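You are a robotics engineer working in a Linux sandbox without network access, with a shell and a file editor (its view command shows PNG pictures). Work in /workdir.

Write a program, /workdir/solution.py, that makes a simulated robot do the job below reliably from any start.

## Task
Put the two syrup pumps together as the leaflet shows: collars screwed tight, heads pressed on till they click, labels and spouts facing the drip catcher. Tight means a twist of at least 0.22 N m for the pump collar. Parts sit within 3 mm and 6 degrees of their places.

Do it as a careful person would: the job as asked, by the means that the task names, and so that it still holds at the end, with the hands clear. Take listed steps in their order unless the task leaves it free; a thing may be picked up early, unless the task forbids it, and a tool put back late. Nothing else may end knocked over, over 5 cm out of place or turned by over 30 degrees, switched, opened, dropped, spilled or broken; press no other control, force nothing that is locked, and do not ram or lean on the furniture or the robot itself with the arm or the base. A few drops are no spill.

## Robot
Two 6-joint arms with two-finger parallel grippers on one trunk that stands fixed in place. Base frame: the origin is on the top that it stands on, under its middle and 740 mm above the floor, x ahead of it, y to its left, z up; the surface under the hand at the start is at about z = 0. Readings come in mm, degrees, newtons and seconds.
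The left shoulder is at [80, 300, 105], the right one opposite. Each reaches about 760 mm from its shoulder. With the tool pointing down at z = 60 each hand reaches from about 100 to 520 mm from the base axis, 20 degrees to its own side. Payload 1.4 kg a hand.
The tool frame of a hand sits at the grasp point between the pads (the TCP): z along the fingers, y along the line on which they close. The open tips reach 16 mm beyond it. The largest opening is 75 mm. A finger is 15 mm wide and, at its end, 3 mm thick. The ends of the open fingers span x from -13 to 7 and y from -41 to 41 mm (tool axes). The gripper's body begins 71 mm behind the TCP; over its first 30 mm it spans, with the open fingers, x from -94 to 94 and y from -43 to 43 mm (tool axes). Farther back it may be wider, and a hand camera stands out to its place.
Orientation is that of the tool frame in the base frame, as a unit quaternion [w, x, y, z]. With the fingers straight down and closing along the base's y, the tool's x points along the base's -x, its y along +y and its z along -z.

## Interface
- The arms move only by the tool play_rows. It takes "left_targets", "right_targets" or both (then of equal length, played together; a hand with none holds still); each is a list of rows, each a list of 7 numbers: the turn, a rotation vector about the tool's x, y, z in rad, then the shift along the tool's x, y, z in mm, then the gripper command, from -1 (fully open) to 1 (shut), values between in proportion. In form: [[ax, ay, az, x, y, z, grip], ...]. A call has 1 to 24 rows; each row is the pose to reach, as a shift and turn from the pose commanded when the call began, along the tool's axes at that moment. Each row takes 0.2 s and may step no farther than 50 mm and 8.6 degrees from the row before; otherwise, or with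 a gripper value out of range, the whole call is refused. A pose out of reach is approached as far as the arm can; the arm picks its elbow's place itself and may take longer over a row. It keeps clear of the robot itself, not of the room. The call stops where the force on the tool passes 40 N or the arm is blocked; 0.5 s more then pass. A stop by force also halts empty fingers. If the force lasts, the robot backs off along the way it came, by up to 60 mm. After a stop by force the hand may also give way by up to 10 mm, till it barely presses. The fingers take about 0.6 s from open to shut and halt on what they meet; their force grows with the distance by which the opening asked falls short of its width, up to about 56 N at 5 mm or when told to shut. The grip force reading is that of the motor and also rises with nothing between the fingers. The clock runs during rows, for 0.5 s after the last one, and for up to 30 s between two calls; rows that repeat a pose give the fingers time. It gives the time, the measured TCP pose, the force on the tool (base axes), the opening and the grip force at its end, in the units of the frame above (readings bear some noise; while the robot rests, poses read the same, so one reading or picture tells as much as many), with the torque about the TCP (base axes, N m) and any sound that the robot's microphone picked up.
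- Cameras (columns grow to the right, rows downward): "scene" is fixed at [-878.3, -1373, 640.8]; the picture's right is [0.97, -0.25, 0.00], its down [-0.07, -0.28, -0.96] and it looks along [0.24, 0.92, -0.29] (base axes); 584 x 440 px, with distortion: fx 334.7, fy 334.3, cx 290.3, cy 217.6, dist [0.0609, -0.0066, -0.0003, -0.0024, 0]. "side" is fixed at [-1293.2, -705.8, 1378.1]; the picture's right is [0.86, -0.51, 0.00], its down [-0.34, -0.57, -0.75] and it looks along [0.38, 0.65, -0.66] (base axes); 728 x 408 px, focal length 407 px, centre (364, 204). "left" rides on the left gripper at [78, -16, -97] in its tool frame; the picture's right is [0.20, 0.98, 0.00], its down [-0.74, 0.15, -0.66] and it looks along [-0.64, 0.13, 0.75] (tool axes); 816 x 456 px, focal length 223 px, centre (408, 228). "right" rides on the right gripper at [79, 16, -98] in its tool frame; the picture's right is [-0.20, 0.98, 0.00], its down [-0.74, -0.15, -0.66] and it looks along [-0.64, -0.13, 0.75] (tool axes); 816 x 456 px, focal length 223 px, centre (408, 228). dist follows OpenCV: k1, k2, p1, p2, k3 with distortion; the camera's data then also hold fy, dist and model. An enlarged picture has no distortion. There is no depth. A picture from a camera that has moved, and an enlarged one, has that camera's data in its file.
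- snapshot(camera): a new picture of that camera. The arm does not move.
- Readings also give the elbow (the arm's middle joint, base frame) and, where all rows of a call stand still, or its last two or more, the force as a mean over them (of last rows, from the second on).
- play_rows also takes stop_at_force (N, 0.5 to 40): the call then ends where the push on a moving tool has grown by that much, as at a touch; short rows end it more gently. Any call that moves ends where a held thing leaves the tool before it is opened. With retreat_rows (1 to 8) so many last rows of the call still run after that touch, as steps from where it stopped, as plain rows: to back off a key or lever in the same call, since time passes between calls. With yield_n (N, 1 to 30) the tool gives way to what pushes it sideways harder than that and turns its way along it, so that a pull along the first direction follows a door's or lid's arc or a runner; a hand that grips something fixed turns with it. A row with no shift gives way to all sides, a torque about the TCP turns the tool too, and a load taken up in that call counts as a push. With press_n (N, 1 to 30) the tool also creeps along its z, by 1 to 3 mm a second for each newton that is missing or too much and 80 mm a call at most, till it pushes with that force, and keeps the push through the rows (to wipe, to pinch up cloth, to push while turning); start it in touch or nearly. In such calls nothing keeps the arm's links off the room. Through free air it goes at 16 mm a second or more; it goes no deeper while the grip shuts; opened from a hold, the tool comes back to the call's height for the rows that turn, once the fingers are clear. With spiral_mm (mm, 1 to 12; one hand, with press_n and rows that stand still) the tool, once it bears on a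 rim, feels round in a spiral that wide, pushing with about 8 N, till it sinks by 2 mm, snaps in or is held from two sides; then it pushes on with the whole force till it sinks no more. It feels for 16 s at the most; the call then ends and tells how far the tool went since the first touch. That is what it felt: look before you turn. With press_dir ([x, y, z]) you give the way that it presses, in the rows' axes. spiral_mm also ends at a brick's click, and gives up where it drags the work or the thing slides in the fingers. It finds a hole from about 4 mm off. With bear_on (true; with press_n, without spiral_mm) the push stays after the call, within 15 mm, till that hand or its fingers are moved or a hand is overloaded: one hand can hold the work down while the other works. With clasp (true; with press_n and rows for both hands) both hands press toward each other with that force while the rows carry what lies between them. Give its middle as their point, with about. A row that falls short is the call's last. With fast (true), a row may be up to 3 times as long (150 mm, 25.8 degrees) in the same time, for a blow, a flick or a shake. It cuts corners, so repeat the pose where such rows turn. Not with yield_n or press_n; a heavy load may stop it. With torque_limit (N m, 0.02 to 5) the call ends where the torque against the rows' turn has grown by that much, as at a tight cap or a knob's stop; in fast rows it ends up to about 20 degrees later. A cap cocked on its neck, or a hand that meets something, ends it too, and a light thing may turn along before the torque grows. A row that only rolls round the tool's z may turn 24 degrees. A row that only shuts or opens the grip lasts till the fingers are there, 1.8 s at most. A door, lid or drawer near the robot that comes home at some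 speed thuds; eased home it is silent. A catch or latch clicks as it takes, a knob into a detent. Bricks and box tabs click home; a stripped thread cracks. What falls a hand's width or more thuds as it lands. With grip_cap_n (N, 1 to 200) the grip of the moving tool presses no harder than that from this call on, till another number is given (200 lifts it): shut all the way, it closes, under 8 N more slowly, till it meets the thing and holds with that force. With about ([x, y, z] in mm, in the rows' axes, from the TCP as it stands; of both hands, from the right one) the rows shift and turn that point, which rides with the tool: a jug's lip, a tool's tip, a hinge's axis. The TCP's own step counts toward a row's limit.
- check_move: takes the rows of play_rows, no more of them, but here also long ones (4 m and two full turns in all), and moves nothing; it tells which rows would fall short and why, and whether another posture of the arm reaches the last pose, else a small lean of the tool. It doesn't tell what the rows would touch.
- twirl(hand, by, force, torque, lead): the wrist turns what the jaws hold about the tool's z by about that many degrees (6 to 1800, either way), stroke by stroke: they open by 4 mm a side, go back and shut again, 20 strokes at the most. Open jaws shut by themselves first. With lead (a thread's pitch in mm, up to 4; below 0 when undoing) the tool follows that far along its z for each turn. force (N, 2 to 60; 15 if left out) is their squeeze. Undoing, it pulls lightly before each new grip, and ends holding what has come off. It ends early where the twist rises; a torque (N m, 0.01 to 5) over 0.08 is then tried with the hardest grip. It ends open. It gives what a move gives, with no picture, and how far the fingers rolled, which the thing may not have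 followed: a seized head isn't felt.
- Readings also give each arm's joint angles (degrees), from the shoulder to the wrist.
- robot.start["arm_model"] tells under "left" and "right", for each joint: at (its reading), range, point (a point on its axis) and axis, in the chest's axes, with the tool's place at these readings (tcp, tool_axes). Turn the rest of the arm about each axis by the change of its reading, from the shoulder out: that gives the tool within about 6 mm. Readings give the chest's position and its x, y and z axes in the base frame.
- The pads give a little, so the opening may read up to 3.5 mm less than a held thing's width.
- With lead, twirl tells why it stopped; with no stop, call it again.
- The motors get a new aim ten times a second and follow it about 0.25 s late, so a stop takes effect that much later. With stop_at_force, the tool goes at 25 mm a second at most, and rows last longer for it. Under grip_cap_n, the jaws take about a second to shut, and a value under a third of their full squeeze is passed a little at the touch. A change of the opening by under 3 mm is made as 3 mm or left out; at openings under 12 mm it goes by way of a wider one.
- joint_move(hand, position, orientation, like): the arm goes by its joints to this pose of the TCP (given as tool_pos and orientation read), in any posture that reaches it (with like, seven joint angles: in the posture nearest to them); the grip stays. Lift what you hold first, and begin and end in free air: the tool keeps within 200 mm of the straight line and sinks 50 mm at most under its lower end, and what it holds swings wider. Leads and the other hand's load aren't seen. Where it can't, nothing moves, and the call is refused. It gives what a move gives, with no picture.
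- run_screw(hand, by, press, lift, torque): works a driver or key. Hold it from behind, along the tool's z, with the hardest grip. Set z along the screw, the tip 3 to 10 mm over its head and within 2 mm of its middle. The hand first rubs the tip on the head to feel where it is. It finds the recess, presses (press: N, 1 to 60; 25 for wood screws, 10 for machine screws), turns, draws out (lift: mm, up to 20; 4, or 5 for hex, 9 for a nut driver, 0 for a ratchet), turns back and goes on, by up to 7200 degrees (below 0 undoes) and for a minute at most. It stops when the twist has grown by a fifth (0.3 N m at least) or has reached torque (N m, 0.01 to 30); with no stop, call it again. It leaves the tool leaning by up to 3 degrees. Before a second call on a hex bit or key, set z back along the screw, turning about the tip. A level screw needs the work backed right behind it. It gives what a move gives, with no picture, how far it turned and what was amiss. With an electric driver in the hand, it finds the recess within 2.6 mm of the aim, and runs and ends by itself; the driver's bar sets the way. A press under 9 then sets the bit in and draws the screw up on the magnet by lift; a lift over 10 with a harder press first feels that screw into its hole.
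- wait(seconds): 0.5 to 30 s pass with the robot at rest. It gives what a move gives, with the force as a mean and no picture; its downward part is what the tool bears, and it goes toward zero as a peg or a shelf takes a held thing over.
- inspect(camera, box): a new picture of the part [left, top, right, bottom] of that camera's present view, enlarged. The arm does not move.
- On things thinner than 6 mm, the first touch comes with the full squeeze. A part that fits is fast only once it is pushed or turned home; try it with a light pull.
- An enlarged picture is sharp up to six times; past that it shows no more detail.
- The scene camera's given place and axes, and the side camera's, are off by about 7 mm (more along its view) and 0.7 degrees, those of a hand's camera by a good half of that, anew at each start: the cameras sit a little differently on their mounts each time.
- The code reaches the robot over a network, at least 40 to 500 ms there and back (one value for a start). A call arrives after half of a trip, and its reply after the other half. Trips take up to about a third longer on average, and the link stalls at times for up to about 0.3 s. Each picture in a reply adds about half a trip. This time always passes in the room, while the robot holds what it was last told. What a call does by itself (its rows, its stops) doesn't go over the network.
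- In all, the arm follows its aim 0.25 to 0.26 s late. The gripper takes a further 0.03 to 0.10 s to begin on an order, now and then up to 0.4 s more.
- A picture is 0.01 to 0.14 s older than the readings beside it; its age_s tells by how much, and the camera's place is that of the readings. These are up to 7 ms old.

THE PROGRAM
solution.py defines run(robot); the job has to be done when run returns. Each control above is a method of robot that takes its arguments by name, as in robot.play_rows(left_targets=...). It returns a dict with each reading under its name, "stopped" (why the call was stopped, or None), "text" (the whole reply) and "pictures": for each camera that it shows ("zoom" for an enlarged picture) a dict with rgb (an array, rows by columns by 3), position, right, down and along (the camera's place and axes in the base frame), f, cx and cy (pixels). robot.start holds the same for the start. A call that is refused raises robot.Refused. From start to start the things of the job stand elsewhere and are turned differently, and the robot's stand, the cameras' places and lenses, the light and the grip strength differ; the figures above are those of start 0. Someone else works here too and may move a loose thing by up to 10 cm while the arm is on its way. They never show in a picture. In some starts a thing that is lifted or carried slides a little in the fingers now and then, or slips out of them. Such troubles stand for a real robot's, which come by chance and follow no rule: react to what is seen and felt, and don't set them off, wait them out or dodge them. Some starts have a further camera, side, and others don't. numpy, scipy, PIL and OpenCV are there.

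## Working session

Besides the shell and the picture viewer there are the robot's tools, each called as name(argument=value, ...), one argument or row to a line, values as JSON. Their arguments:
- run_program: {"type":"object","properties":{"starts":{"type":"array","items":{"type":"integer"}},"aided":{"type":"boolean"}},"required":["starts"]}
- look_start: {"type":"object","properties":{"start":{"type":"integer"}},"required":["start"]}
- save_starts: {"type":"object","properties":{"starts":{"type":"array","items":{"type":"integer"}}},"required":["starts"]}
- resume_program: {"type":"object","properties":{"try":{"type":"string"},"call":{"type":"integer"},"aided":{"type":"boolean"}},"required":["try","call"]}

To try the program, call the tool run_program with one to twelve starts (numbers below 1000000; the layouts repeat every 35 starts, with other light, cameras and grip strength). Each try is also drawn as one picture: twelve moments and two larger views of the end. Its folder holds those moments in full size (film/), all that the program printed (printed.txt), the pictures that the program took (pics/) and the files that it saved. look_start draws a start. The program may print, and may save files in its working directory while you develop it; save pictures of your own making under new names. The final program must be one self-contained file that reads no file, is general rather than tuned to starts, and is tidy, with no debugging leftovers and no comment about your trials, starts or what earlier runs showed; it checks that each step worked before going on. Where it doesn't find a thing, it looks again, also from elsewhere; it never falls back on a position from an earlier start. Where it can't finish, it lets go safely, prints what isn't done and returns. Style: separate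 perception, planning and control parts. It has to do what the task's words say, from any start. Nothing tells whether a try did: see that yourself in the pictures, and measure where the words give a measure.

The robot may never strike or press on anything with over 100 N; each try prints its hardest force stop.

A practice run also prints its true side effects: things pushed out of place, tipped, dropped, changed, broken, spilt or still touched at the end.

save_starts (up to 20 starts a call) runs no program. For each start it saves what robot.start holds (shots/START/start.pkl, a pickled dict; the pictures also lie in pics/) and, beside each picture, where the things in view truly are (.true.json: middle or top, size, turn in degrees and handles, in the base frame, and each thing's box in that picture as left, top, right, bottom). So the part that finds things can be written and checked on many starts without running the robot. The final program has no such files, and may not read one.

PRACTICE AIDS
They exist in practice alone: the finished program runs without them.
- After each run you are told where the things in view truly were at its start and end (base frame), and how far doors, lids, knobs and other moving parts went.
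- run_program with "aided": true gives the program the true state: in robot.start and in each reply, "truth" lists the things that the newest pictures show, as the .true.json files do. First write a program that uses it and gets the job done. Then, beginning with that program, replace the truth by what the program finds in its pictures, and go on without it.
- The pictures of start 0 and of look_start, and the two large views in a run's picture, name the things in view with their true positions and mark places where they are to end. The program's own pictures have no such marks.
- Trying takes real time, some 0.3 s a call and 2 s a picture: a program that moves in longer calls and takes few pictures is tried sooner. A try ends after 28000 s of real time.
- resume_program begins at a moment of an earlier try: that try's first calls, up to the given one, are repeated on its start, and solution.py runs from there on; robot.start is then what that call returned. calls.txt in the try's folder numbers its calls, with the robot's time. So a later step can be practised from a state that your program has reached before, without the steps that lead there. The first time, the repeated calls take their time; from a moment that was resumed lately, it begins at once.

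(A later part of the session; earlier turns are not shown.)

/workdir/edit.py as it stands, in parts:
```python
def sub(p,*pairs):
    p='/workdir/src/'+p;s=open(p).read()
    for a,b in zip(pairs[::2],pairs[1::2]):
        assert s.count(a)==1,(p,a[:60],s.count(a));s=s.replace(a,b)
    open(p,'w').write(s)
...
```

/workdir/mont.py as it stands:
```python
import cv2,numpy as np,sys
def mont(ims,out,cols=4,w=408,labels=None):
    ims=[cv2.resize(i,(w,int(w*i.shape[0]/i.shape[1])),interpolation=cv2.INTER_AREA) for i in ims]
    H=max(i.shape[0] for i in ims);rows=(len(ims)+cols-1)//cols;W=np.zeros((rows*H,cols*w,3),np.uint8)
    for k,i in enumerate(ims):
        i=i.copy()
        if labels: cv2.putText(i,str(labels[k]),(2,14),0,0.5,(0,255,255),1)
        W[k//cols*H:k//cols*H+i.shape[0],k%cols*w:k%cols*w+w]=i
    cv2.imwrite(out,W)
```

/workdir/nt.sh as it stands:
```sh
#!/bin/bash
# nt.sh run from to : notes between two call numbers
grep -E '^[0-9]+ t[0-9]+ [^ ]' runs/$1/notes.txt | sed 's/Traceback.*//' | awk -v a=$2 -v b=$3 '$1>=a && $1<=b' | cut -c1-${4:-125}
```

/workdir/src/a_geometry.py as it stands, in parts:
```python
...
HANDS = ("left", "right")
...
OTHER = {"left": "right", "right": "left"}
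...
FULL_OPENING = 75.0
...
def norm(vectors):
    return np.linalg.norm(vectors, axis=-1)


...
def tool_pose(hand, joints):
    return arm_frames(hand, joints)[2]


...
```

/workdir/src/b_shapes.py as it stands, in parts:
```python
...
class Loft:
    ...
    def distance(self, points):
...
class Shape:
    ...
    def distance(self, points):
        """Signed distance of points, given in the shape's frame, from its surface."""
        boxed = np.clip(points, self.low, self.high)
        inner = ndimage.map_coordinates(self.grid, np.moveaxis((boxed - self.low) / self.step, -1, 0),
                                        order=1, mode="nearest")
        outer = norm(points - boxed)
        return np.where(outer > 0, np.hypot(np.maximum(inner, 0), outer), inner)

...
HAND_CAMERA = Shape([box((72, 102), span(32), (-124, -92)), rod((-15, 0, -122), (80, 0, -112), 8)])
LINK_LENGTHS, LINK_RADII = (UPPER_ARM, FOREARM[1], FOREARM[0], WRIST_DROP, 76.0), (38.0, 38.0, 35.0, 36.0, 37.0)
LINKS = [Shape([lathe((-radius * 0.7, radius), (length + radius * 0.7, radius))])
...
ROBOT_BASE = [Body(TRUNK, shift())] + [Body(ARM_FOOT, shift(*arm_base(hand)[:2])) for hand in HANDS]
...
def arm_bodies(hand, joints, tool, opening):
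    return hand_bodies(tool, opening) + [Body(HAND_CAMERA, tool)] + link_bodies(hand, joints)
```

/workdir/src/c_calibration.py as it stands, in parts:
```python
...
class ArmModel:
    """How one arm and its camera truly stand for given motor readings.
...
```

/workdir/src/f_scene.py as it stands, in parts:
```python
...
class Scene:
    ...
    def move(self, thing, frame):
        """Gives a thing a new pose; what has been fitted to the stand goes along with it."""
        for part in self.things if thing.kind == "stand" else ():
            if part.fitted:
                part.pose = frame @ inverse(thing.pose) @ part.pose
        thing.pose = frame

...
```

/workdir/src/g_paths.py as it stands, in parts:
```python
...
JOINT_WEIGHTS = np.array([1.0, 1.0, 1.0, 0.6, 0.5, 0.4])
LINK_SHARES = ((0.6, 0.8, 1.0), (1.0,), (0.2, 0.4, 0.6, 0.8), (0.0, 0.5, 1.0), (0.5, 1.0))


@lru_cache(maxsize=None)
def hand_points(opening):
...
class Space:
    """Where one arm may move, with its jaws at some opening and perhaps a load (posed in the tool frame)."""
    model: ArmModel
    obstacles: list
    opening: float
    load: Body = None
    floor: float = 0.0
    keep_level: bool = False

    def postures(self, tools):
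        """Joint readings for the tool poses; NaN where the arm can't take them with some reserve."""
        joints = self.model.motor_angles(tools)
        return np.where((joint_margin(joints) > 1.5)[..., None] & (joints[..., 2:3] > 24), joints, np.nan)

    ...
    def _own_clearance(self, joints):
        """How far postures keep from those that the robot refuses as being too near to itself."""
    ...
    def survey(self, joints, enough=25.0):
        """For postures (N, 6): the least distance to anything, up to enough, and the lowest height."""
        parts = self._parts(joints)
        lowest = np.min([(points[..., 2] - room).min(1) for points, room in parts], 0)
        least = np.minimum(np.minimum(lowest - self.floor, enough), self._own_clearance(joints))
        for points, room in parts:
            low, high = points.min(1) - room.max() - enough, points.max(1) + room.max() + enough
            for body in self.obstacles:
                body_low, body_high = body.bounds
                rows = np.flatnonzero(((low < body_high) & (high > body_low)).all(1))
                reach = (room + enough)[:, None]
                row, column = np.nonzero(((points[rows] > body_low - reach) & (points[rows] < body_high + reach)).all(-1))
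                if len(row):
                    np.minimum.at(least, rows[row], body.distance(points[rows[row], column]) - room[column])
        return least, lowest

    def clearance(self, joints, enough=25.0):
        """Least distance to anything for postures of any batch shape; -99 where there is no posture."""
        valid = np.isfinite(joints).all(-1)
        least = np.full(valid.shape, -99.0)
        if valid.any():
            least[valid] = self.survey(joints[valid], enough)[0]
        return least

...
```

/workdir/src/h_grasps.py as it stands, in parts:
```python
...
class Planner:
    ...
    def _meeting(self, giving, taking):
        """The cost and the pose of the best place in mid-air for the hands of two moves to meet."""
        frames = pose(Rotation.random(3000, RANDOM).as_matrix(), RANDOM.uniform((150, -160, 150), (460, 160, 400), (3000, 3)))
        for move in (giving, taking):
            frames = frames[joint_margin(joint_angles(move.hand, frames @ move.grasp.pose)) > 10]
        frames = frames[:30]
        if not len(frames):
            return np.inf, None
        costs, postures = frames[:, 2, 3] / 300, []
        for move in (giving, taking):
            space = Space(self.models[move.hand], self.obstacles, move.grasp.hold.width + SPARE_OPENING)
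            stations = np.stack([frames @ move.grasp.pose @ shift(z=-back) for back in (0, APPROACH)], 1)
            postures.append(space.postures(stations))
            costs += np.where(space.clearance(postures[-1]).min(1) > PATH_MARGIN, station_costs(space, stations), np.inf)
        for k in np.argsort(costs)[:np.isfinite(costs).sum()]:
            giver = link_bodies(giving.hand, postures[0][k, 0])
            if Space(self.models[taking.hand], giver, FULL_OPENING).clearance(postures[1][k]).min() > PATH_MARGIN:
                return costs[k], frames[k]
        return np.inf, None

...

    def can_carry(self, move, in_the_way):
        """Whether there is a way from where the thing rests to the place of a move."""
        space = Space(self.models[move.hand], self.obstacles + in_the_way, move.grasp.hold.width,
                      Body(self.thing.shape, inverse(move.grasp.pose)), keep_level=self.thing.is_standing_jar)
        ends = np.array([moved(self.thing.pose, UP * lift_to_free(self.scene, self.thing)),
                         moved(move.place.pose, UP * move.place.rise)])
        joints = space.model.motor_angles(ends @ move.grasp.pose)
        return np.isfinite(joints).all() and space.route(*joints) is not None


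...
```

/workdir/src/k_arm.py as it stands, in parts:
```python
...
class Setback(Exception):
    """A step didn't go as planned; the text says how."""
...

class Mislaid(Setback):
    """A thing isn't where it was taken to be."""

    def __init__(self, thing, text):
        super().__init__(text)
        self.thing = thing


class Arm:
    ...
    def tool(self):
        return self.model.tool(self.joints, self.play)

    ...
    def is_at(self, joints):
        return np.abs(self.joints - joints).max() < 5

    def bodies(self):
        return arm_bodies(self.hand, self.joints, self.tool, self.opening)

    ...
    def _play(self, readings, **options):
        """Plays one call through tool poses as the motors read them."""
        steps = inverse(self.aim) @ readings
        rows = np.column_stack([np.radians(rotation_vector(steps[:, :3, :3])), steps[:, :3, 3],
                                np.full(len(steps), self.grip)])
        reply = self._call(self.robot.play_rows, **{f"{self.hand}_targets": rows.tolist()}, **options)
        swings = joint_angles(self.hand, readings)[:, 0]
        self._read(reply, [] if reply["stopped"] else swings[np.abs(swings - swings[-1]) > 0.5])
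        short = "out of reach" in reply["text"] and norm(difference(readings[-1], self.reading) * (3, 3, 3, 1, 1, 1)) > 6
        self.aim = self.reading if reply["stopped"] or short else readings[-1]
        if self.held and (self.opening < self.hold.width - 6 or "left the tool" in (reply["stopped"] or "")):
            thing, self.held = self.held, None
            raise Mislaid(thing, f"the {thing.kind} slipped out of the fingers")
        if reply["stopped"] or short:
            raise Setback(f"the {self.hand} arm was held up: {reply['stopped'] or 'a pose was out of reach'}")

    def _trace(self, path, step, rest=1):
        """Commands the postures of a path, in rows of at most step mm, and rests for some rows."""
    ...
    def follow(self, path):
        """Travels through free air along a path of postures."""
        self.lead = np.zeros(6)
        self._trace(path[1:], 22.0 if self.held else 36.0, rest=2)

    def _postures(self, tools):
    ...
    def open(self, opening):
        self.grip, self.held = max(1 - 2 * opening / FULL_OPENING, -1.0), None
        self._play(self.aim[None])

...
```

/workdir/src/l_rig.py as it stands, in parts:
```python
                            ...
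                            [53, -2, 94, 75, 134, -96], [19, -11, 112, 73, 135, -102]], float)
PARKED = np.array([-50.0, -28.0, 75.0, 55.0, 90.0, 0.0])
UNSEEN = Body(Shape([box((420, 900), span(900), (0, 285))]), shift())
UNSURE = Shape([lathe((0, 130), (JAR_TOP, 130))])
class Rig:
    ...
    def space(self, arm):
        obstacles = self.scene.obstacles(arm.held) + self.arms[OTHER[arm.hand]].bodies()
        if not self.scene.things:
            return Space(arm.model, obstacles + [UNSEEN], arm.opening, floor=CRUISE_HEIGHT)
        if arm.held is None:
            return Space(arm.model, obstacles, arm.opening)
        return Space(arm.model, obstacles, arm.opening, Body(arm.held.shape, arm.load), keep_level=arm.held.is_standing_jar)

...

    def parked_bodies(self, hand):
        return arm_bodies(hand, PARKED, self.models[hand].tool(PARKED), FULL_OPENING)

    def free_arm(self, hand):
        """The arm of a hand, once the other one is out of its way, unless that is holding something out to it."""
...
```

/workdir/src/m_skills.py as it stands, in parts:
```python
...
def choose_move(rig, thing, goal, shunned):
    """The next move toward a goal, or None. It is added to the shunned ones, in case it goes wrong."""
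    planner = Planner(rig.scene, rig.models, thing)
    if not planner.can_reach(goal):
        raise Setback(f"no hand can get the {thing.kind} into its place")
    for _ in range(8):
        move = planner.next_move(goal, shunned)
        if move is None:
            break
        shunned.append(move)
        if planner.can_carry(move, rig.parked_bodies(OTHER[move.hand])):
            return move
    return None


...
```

View /workdir/pics/a.png

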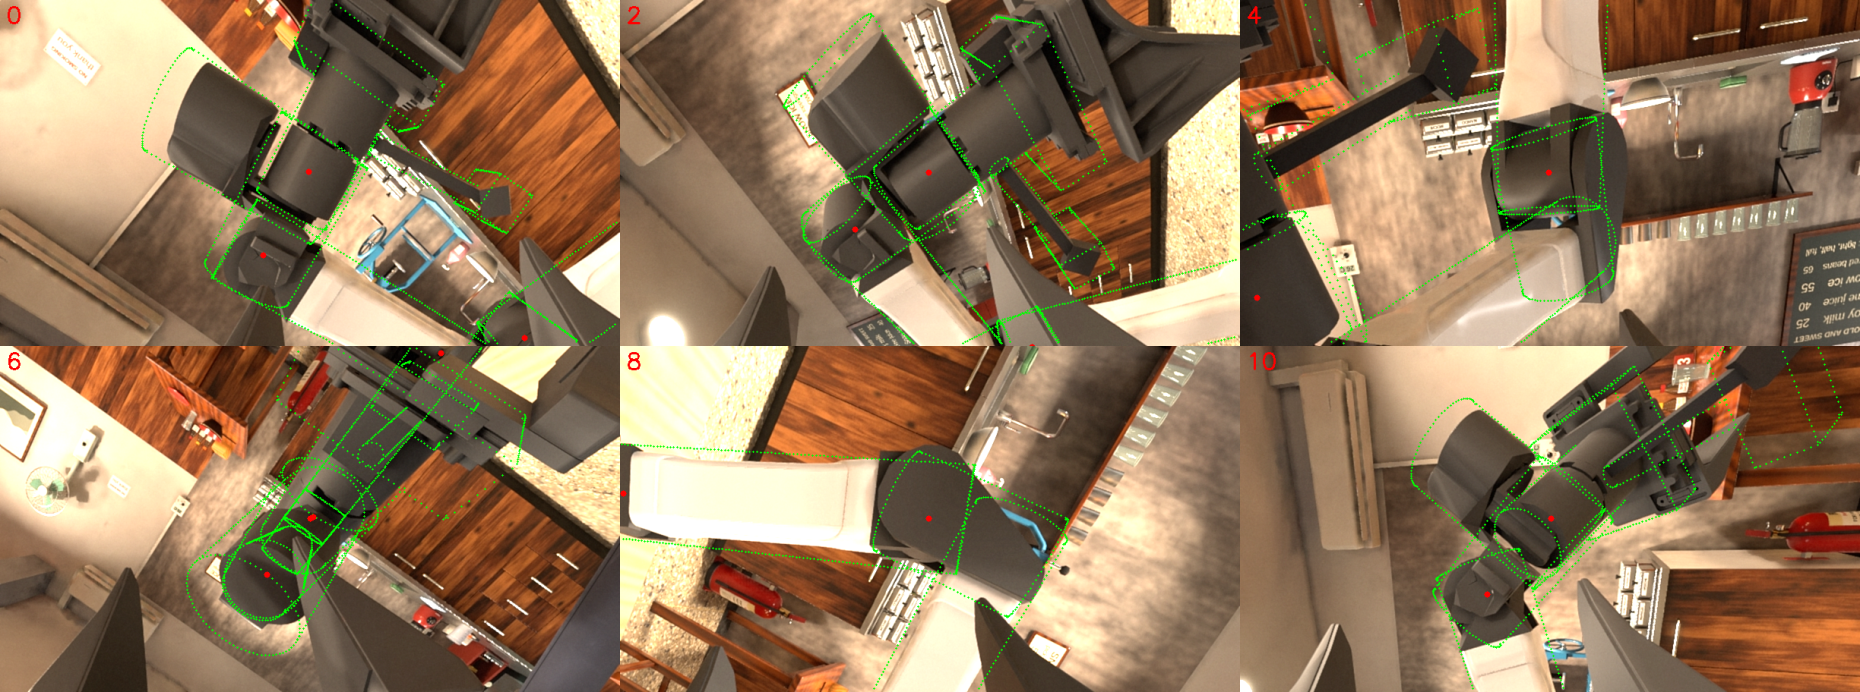

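```bash
cd /workdir && export OMP_NUM_THREADS=1 && sed -i 's/WRIST_DROP, 76.0)/WRIST_DROP, 70.0)/' src/b_shapes.py && cat > t.py <<'E'
exec(open('dev.py').read())
import re
for run in sorted(glob.glob('runs/02[0-3]_start*')):
    try: L=pickle.load(open(run+'/log.pkl','rb'))
    except Exception as e: continue
    n=0
    for i,e in enumerate(L):
        r=e[3]
        if not isinstance(r,dict) or 'text' not in r: continue
        t=r['text']
        if 'leant' in t or 'would meet' in t or r.get('stopped'):
            n+=1
            if n>3: continue
            q={h:np.delete(r[h+'_joint angles'],2) for h in HANDS}
            T={h:tool_pose(h,q[h]) for h in HANDS}
            h='left' if 'left_targets' in str(e[:3]) else 'right'
            sp=Space(ArmModel(h),arm_bodies(OTHER[h],q[OTHER[h]],T[OTHER[h]],75),75)
            m=re.findall(r'[^.\n]*(?:leant|would meet)[^\n]*',t)
            print(run,i,h,q[h],q[OTHER[h]],'clear %.0f own %.0f'%(sp.clearance(q[h][None],60)[0],sp._own_clearance(q[h][None])[0]),r.get('stopped'),[x[:200] for x in m][:2])
E
python3 t.py 2>&1 | cut -c1-560; cat devlog.py
```

```text
runs/020_start47 415 right [ 87.2  31.9  64.3  72.1 125.3  72.3] [-49.9 -27.6  74.1  55.8  90.1   0.1] clear 14 own 68 None ['right hand out of reach, approached as far as the arm can: row 12 (row 12: the arm would meet the other arm; short by 22.0 mm and 2.0 degrees)']
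runs/020_start49 345 right [ 28.7  50.9  49.7  63.3  94.1 -89.6] [-49.6 -28.1  75.5  54.5  90.4   0.1] clear 31 own 185 stopped in row 6 (right hand): the held thing left the tool; the commanded pose is now the measured one []
runs/021_start71 55 right [ 42.1  12.4 108.6  53.8  96.   53. ] [-49.5 -27.8  75.1  55.2  90.6  -0.2] clear 27 own 168 stopped in row 6 (right hand): the held thing left the tool; the commanded pose is now the measured one []
runs/021_start72 1187 left [ 43.6  17.1 107.7  48.3  50.2 -86.7] [-49.3 -27.5  74.4  55.3  90.3   0.1] clear 17 own 194 None ['the left forearm leant on something, up to 5 N']
runs/021_start72 1188 left [ 43.6  17.2 107.6  48.5  50.2 -86.9] [-49.3 -27.5  74.4  55.3  90.3   0.1] clear 17 own 194 None ['the left forearm leant on something, up to 6 N']
runs/021_start72 1189 left [ 43.8  17.4 107.5  48.5  50.2 -86.9] [-49.3 -27.5  74.4  55.3  90.3   0.1] clear 16 own 194 None ['the left forearm leant on something, up to 8 N']
runs/021_start74 295 left [-14.8  -6.5 143.   56.6 123.  -67.9] [-50.  -28.1  75.5  55.1  89.7  -0.3] clear 27 own 40 stopped in row 5 (left hand): the held thing left the tool; the commanded pose is now the measured one []
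runs/023_start76 1405 right [ 80.8  48.6  58.7  40.1 114.   37.8] [-49.  -29.1  76.4  54.6  91.1   0.5] clear 9 own 9 None ["right hand out of reach, approached as far as the arm can: row 1 (row 1: the arm would meet the robot's body; short by 6.0 mm and 0.0 degrees)"]
runs/023_start78 725 right [ 62.1  -9.  144.9 -27.5  78.4  -9.4] [-50.1 -28.   75.2  55.   89.6  -0.1] clear 43 own 149 stopped in row 4 (right hand): the held thing left the tool; the commanded pose is now the measured one []
runs/023_start82 177 right [ 87.5  33.8  62.7  80.1  90.5 -16.9] [-49.3 -27.8  75.3  55.5  90.5   0.2] clear 13 own 74 None ['right hand out of reach, approached as far as the arm can: row 12 (row 12: the arm would meet the other arm; short by 31.0 mm and 6.0 degrees)', 'the right forearm leant on something, up to 6 N']
runs/023_start82 178 right [ 87.5  33.8  62.7  80.1  90.5 -16.9] [-49.2 -27.9  75.3  55.5  90.6   0.3] clear 13 own 74 None ['the right forearm leant on something, up to 5 N']
runs/023_start82 179 right [ 87.5  33.8  62.7  80.1  90.5 -16.9] [-49.2 -27.9  75.3  55.5  90.6   0.3] clear 13 own 74 None ['right hand out of reach, approached as far as the arm can: row 1 (row 1: the arm would meet the other arm; short by 36.0 mm and 7.0 degrees)', 'the right forearm leant on something, up to 5 N']

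# ---------------------------------------------------------------- dev only
import pickle as _pk, time as _tm, traceback as _tb, base64 as _b64
np.set_printoptions(precision=1,suppress=True,linewidth=170)
_T=[0];_R=[None];_N=[]
class Logged:
    def __init__(s,robot,n=0):
        s._r=robot;s.start=robot.start;s.Refused=robot.Refused;s.log=[];s.n=n;s._rec('start',{},robot.start);_R[0]=s
    def _rec(s,name,kw,r):
        d={k:v for k,v in r.items() if k!='pictures'};d['pictures']={}
        for c,p in r.get('pictures',{}).items():
            d['pictures'][c]={k:v for k,v in p.items() if k!='rgb'}
            cv2.imwrite(f'im{s.n:04d}{c}.png',p['rgb'][...,::-1])
        s.log.append((s.n,name,kw,d));s.n+=1;s.last=r;_T[0]=r.get('time',_T[0])
        for l in r.get('text','').split('\n'):
            if any(w in l.lower() for w in('sound','click','thud','crack','heard','microphone')): note('SOUND '+l[:150])
    def __getattr__(s,name):
        def call(**kw):
            r=getattr(s._r,name)(**kw);s._rec(name,kw,r);return r
        return call
    def save(s): _pk.dump(s.log,open('log.pkl','wb'));_pk.dump(_N,open('fits.pkl','wb'))
def _vd(v):
    n=[e[0] for e in _R[0].log if e[3]['pictures']][-1] if not hasattr(v,'n') else v.n
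    return dict(n=n,hand=v.hand,focal=v.focal,centre=v.centre,joints=v.joints,play=v.play,opening=v.opening,camera=v.camera,mount=v.mount)
_view=Arm.view
def _numbered(self,box=None):
    v=_view(self,box);v.n=_R[0].n-1;return v
Arm.view=_numbered
def note(text,thing=None,fit=None,views=(),others=(),axes=None):
    R=_R[0]
    if R is None: return
    if fit is not None:
        d=difference(pose(fit.pose[:3,:3],apply(fit.pose,thing.shape.middle)),pose(thing.pose[:3,:3],thing.middle))
        if axes is not None: d=np.r_[d[:3]@axes[:3,:3],d[3:]@axes[:3,:3]]
        _N.append(dict(text=text,kind=thing.kind,before=thing.pose.copy(),pose=fit.pose,support=fit.support,views=[_vd(v) for v in views],others=[(o.kind,o.pose.copy()) for o in others if hasattr(o,'kind')]))
        text='#%d %s %s s%.2f n%d d%s at %s'%(len(_N)-1,text,thing.kind,fit.support,fit.seen,d,fit.pose[:3,3])
    open('notes.txt','a').write('%d t%.0f %s\n'%(R.n-1,_T[0],text))
def checkpoint(job,name):
    rig=job.rig;S=rig.scene;T=S.things+S.lost
    st=dict(n=_R[0].n-1,models={h:m.values for h,m in rig.models.items()},things=[(t.kind,t.pose,t.fitted) for t in T],labels=[t.label_known for t in T],lost=len(S.lost),heights=np.int8(S.clutter.shape.heights),extent=S.extent,
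        pumps=[({r:T.index(t) for r,t in p.parts.items()},p.heights,p.clicked) for p in job.pumps],
        arms={h:dict(joints=a.joints,opening=a.opening,hold=a.hold and a.hold.__dict__,grip=a.grip,play=a.play,aim=a.aim,lead=a.lead,load=a.load,held=T.index(a.held) if a.held else None) for h,a in rig.arms.items()},name=name)
    _pk.dump(st,open(f'state_{name}.pkl','wb'));note('CHECKPOINT %s'%name);_R[0].save()
def restore(job,st):
    rig=job.rig;S=rig.scene
    for h,v in st['models'].items(): rig.models[h].values=v
    T=[Thing(SHAPES[k],p,k,f,l) for (k,p,f),l in zip(st['things'],st['labels'])];S.things,S.lost=T[:len(T)-st['lost']],T[len(T)-st['lost']:];S.clutter=Body(Relief(np.float64(st['heights']),2*CELL),shift(*WORK_AREA[0]));S.extent=st['extent']
    for p,(parts,heights,clicked) in zip(job.pumps,st['pumps']): p.parts,p.heights,p.clicked={r:T[i] for r,i in parts.items()},heights,clicked
    for h,d in st['arms'].items():
        a=rig.arms[h];a.grip,a.play,a.aim,a.lead,a.load=d['grip'],d['play'],d['aim'],d['lead'],d['load'];a.hold=d['hold'] and Hold(**d['hold']);a.held=None if d['held'] is None else T[d['held']]
HOOKS={}
def run(robot):
    st=_pk.loads(_b64.b64decode(STATE)) if 'STATE' in globals() else None
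    R=Logged(robot,st['n'] if st else 0);job=Job(R);steps=job.steps();first=0
    if st: restore(job,st);first=st['name']+1
    def wrapped(k,name,f):
        def g():
            note('STEP %d %s'%(k,name));f();checkpoint(job,k)
            if k in HOOKS: HOOKS[k](job)
        return name,g
    job.steps=lambda:[wrapped(k,*s) for k,s in enumerate(steps)][first:globals().get('LAST',99)+1]
    try:
        if 'first' in HOOKS: HOOKS['first'](job)
        job.run()
    except Exception as e:
        note(_tb.format_exc());print('CRASH',repr(e)[:200])
    finally:
        note('cpu %.0f'%_tm.process_time());R.save()
```

```bash
cd /workdir && export OMP_NUM_THREADS=1 && cat > t.py <<'E'
exec(open('dev.py').read())
P=np.array([-49.3,-27.8,75.3,55.5,90.5,0.2])
for q in ([87.5,33.8,62.7,80.1,90.5,-16.9],[87.2,31.9,64.3,72.1,125.3,72.3],[80.8,48.6,58.7,40.1,114.,37.8]):
    q=np.array(q);A=arm_bodies('right',q,tool_pose('right',q),75);B=arm_bodies('left',P,tool_pose('left',P),75)+ROBOT_BASE
    print(np.array([[b.distance(a.points).min() for b in B] for a in A]).round().astype(int))
E
python3 t.py; ./nt.sh 023_start82 160 200 200 | head -40
```

```text
[[425 413 362 304  57 109 154 354 375  36  77 270]
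 [389 361 332 261  71 136 185 341 351  88  74 295]
 [359 329 260 237  52  65  75 245 270  54  80 277]
 [436 403 343 309 121 128 152 332 356  53 148 193]
 [578 535 449 462 260 243 251 416 453  91 345 -42]
 [564 519 424 459 264 240 243 384 424  91 339 173]
 [339 303 217 228  53  53  57 189 222  73 198 224]
 [335 302 215 225  59  59  63 188 220  85 138 313]
 [291 265 203 168   5  16  60 196 215  82 127 321]]
[[344 305 280 213  56 130 179 291 300 130  68 372]
 [422 372 333 292 143 172 206 339 351  82 122 281]
 [342 305 256 211  56  57  70 237 264  80  79 290]
 [409 381 325 282  81 103 136 316 338  33  82 285]
 [584 540 453 469 267 249 257 420 457  96 354 -42]
 [571 526 431 466 272 247 250 390 430  96 347 177]
 [345 308 220 235  60  59  63 191 224  76 206 227]
 [344 309 219 229  56  59  68 189 223  90 148 320]
 [287 257 190 165   8  10  51 179 200  86 147 330]]
[[337 315 320 224  28 233 285 334 343 210  17 454]
 [391 347 353 271 122 257 305 367 376 180  97 387]
 [331 306 277 206  35 118 167 286 296 145  23 376]
 [401 375 359 275  59 187 237 370 379  89  48 335]
 [546 502 429 423 232 226 235 404 437  80 278 -45]
 [507 461 377 392 210 198 204 347 382  78 281 155]
 [320 283 241 191  66  89 121 247 258  77 111 206]
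 [327 289 239 197  46  85 116 240 255 121  59 349]
 [268 235 214 138  35 103 152 223 233 140  67 372]]
160 t252 gripped 55.4 of 56.0 miss 1.6
162 t254 #22 held honey jar s0.77 n150 d[ 0.1 -0.  -0.  -0.2  1.2 -0.5] at [117.1 -52.   17.8]
162 t254 DROP honey jar at [117.2 -53.   85.3]
164 t256 SETBACK the honey jar was let falloint(job,k)
173 t268 doubted []
173 t268 found honey jar s1.99 lean 90 at [83.8 34.3 27.5]
173 t268 label honey jar [0.  0.  3.9 0. ] [0.  0.  0.2 0. ]
173 t268 searched around [117.2 -53. ]: missing []
173 t268 STEP 3 fit the honey jar
173 t268 move honey jar right tilt 90 final False
177 t287 SETBACK the right arm was held up: a pose was out of reach)
177 t287 STEP 3 fit the honey jar
177 t287 move honey jar right tilt 90 final False
179 t301 SETBACK the right arm was held up: a pose was out of reach)
179 t301 STEP 3 fit the honey jar
179 t301 move honey jar right tilt 90 final False
181 t308 SETBACK the right arm was held up: a pose was out of reach)
181 t308 STEP 3 fit the honey jar
181 t308 move honey jar right tilt 90 final False
183 t314 SETBACK the right arm was held up: a pose was out of reach)
183 t314 STEP 3 fit the honey jar
183 t314 move honey jar right tilt 90 final False
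185 t319 SETBACK the right arm was held up: a pose was out of reach)
185 t319 STEP 3 fit the honey jar
185 t319 move honey jar right tilt 90 final False
187 t324 SETBACK the right arm was held up: a pose was out of reach)
187 t324 STEP 3 fit the honey jar
187 t324 move honey jar right tilt 90 final False
189 t328 SETBACK the right arm was held up: a pose was out of reach)
189 t328 STEP 3 fit the honey jar
189 t328 move honey jar right tilt 90 final False
191 t334 SETBACK the right arm was held up: a pose was out of reach)
193 t340 cpu 101
```

```bash
cd /workdir && export OMP_NUM_THREADS=1 && python3 - <<'E'
from edit import *
sub('b_shapes.py','(38.0, 38.0, 35.0, 36.0, 37.0)','(50.0, 50.0, 35.0, 36.0, 37.0)')
sub('l_rig.py','''PARKED = np.array([-50.0, -28.0, 75.0, 55.0, 90.0, 0.0])
''','','''    def parked_bodies(self, hand):
        return arm_bodies(hand, PARKED, self.models[hand].tool(PARKED), FULL_OPENING)

''','','''        obstacles = self.scene.obstacles(arm.held) + self.arms[OTHER[arm.hand]].bodies()
''','''        other = self.arms[OTHER[arm.hand]]
        obstacles = self.scene.obstacles(arm.held) + ([] if other.is_at(PARKED) else other.bodies())
''')
sub('g_paths.py','''(0.0, 0.5, 1.0), (0.5, 1.0))
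''','''(0.0, 0.5, 1.0), (0.5, 1.0))
PARKED = np.array([-50.0, -28.0, 75.0, 55.0, 90.0, 0.0])
PARKED_ARMS = {hand: arm_bodies(hand, PARKED, tool_pose(hand, PARKED), FULL_OPENING) for hand in HANDS}
''','''    """Where one arm may move, with its jaws at some opening and perhaps a load (posed in the tool frame)."""
''','''    """Where one arm may move, with its jaws at some opening and perhaps a load (posed in the tool frame).

    The room in which the other arm parks is always kept free.
    """
''','for body in self.obstacles:','for body in self.obstacles + PARKED_ARMS[OTHER[self.model.hand]]:')
sub('h_grasps.py','def can_carry(self, move, in_the_way):','def can_carry(self, move):','self.obstacles + in_the_way, move','self.obstacles, move')
sub('m_skills.py','planner.can_carry(move, rig.parked_bodies(OTHER[move.hand]))','planner.can_carry(move)')
sub('k_arm.py','''class Mislaid(Setback):''','''class HeldUp(Setback):
    """A motion was ended on its way."""


class Mislaid(Setback):''','''raise Setback(f"the {self.hand} arm was held up''','''raise HeldUp(f"the {self.hand} arm was held up''','''        """Travels through free air along a path of postures."""
        self.lead = np.zeros(6)
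        self._trace(path[1:], 22.0 if self.held else 36.0, rest=2)
''','''        """Travels through free air along a path of postures, and backs off along it if it is held up."""
        self.lead = np.zeros(6)
        try:
            self._trace(path[1:], 22.0 if self.held else 36.0, rest=2)
        except HeldUp:
            reached = np.argmin(norm((path - self.joints) * JOINT_WEIGHTS))
            self._trace(path[reached::-1][:12], 15.0)
            raise
''')
E
./build.sh devlog.py; (for s in 0 1 4 5; do python3 mock.py 008_start$s; done > /tmp/m1.txt 2>&1 &  for s in 8 9 13 17; do python3 mock.py 008_start$s; done > /tmp/m2.txt 2>&1; wait); cat /tmp/m1.txt /tmp/m2.txt; for s in 0 1 4 5 8 9 13 17; do echo $s $(grep -c " move " /tmp/mock/008_start$s/notes.txt) $(grep -h stroke /tmp/mock/008_start$s/notes.txt | cut -d' ' -f4-); done
```

```text
Both pumps are assembled.
008_start0 sim 1401 s, 553 calls, cpu 49 s
Both pumps are assembled.
008_start1 sim 1486 s, 613 calls, cpu 45 s
Both pumps are assembled.
008_start4 sim 1367 s, 560 calls, cpu 36 s
Both pumps are assembled.
008_start5 sim 1353 s, 537 calls, cpu 46 s
Both pumps are assembled.
008_start8 sim 1373 s, 567 calls, cpu 42 s
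Both pumps are assembled.
008_start9 sim 1509 s, 610 calls, cpu 54 s
Both pumps are assembled.
008_start13 sim 1598 s, 659 calls, cpu 74 s
Both pumps are assembled.
008_start17 sim 1303 s, 509 calls, cpu 33 s
0 16 right tilt 40 angle 108 right tilt 50 angle 120
1 16 right tilt 50 angle 114 right tilt 40 angle 84
4 16 left tilt 40 angle 102 left tilt 50 angle 108
5 16 right tilt 70 angle 96 left tilt 40 angle 108
8 15 left tilt 40 angle 108 left tilt 40 angle 108
9 16 left tilt 50 angle 120 right tilt 50 angle 120
13 18 left tilt 50 angle 114 right tilt 60 angle 114
17 14 right tilt 60 angle 108 left tilt 40 angle 102
```

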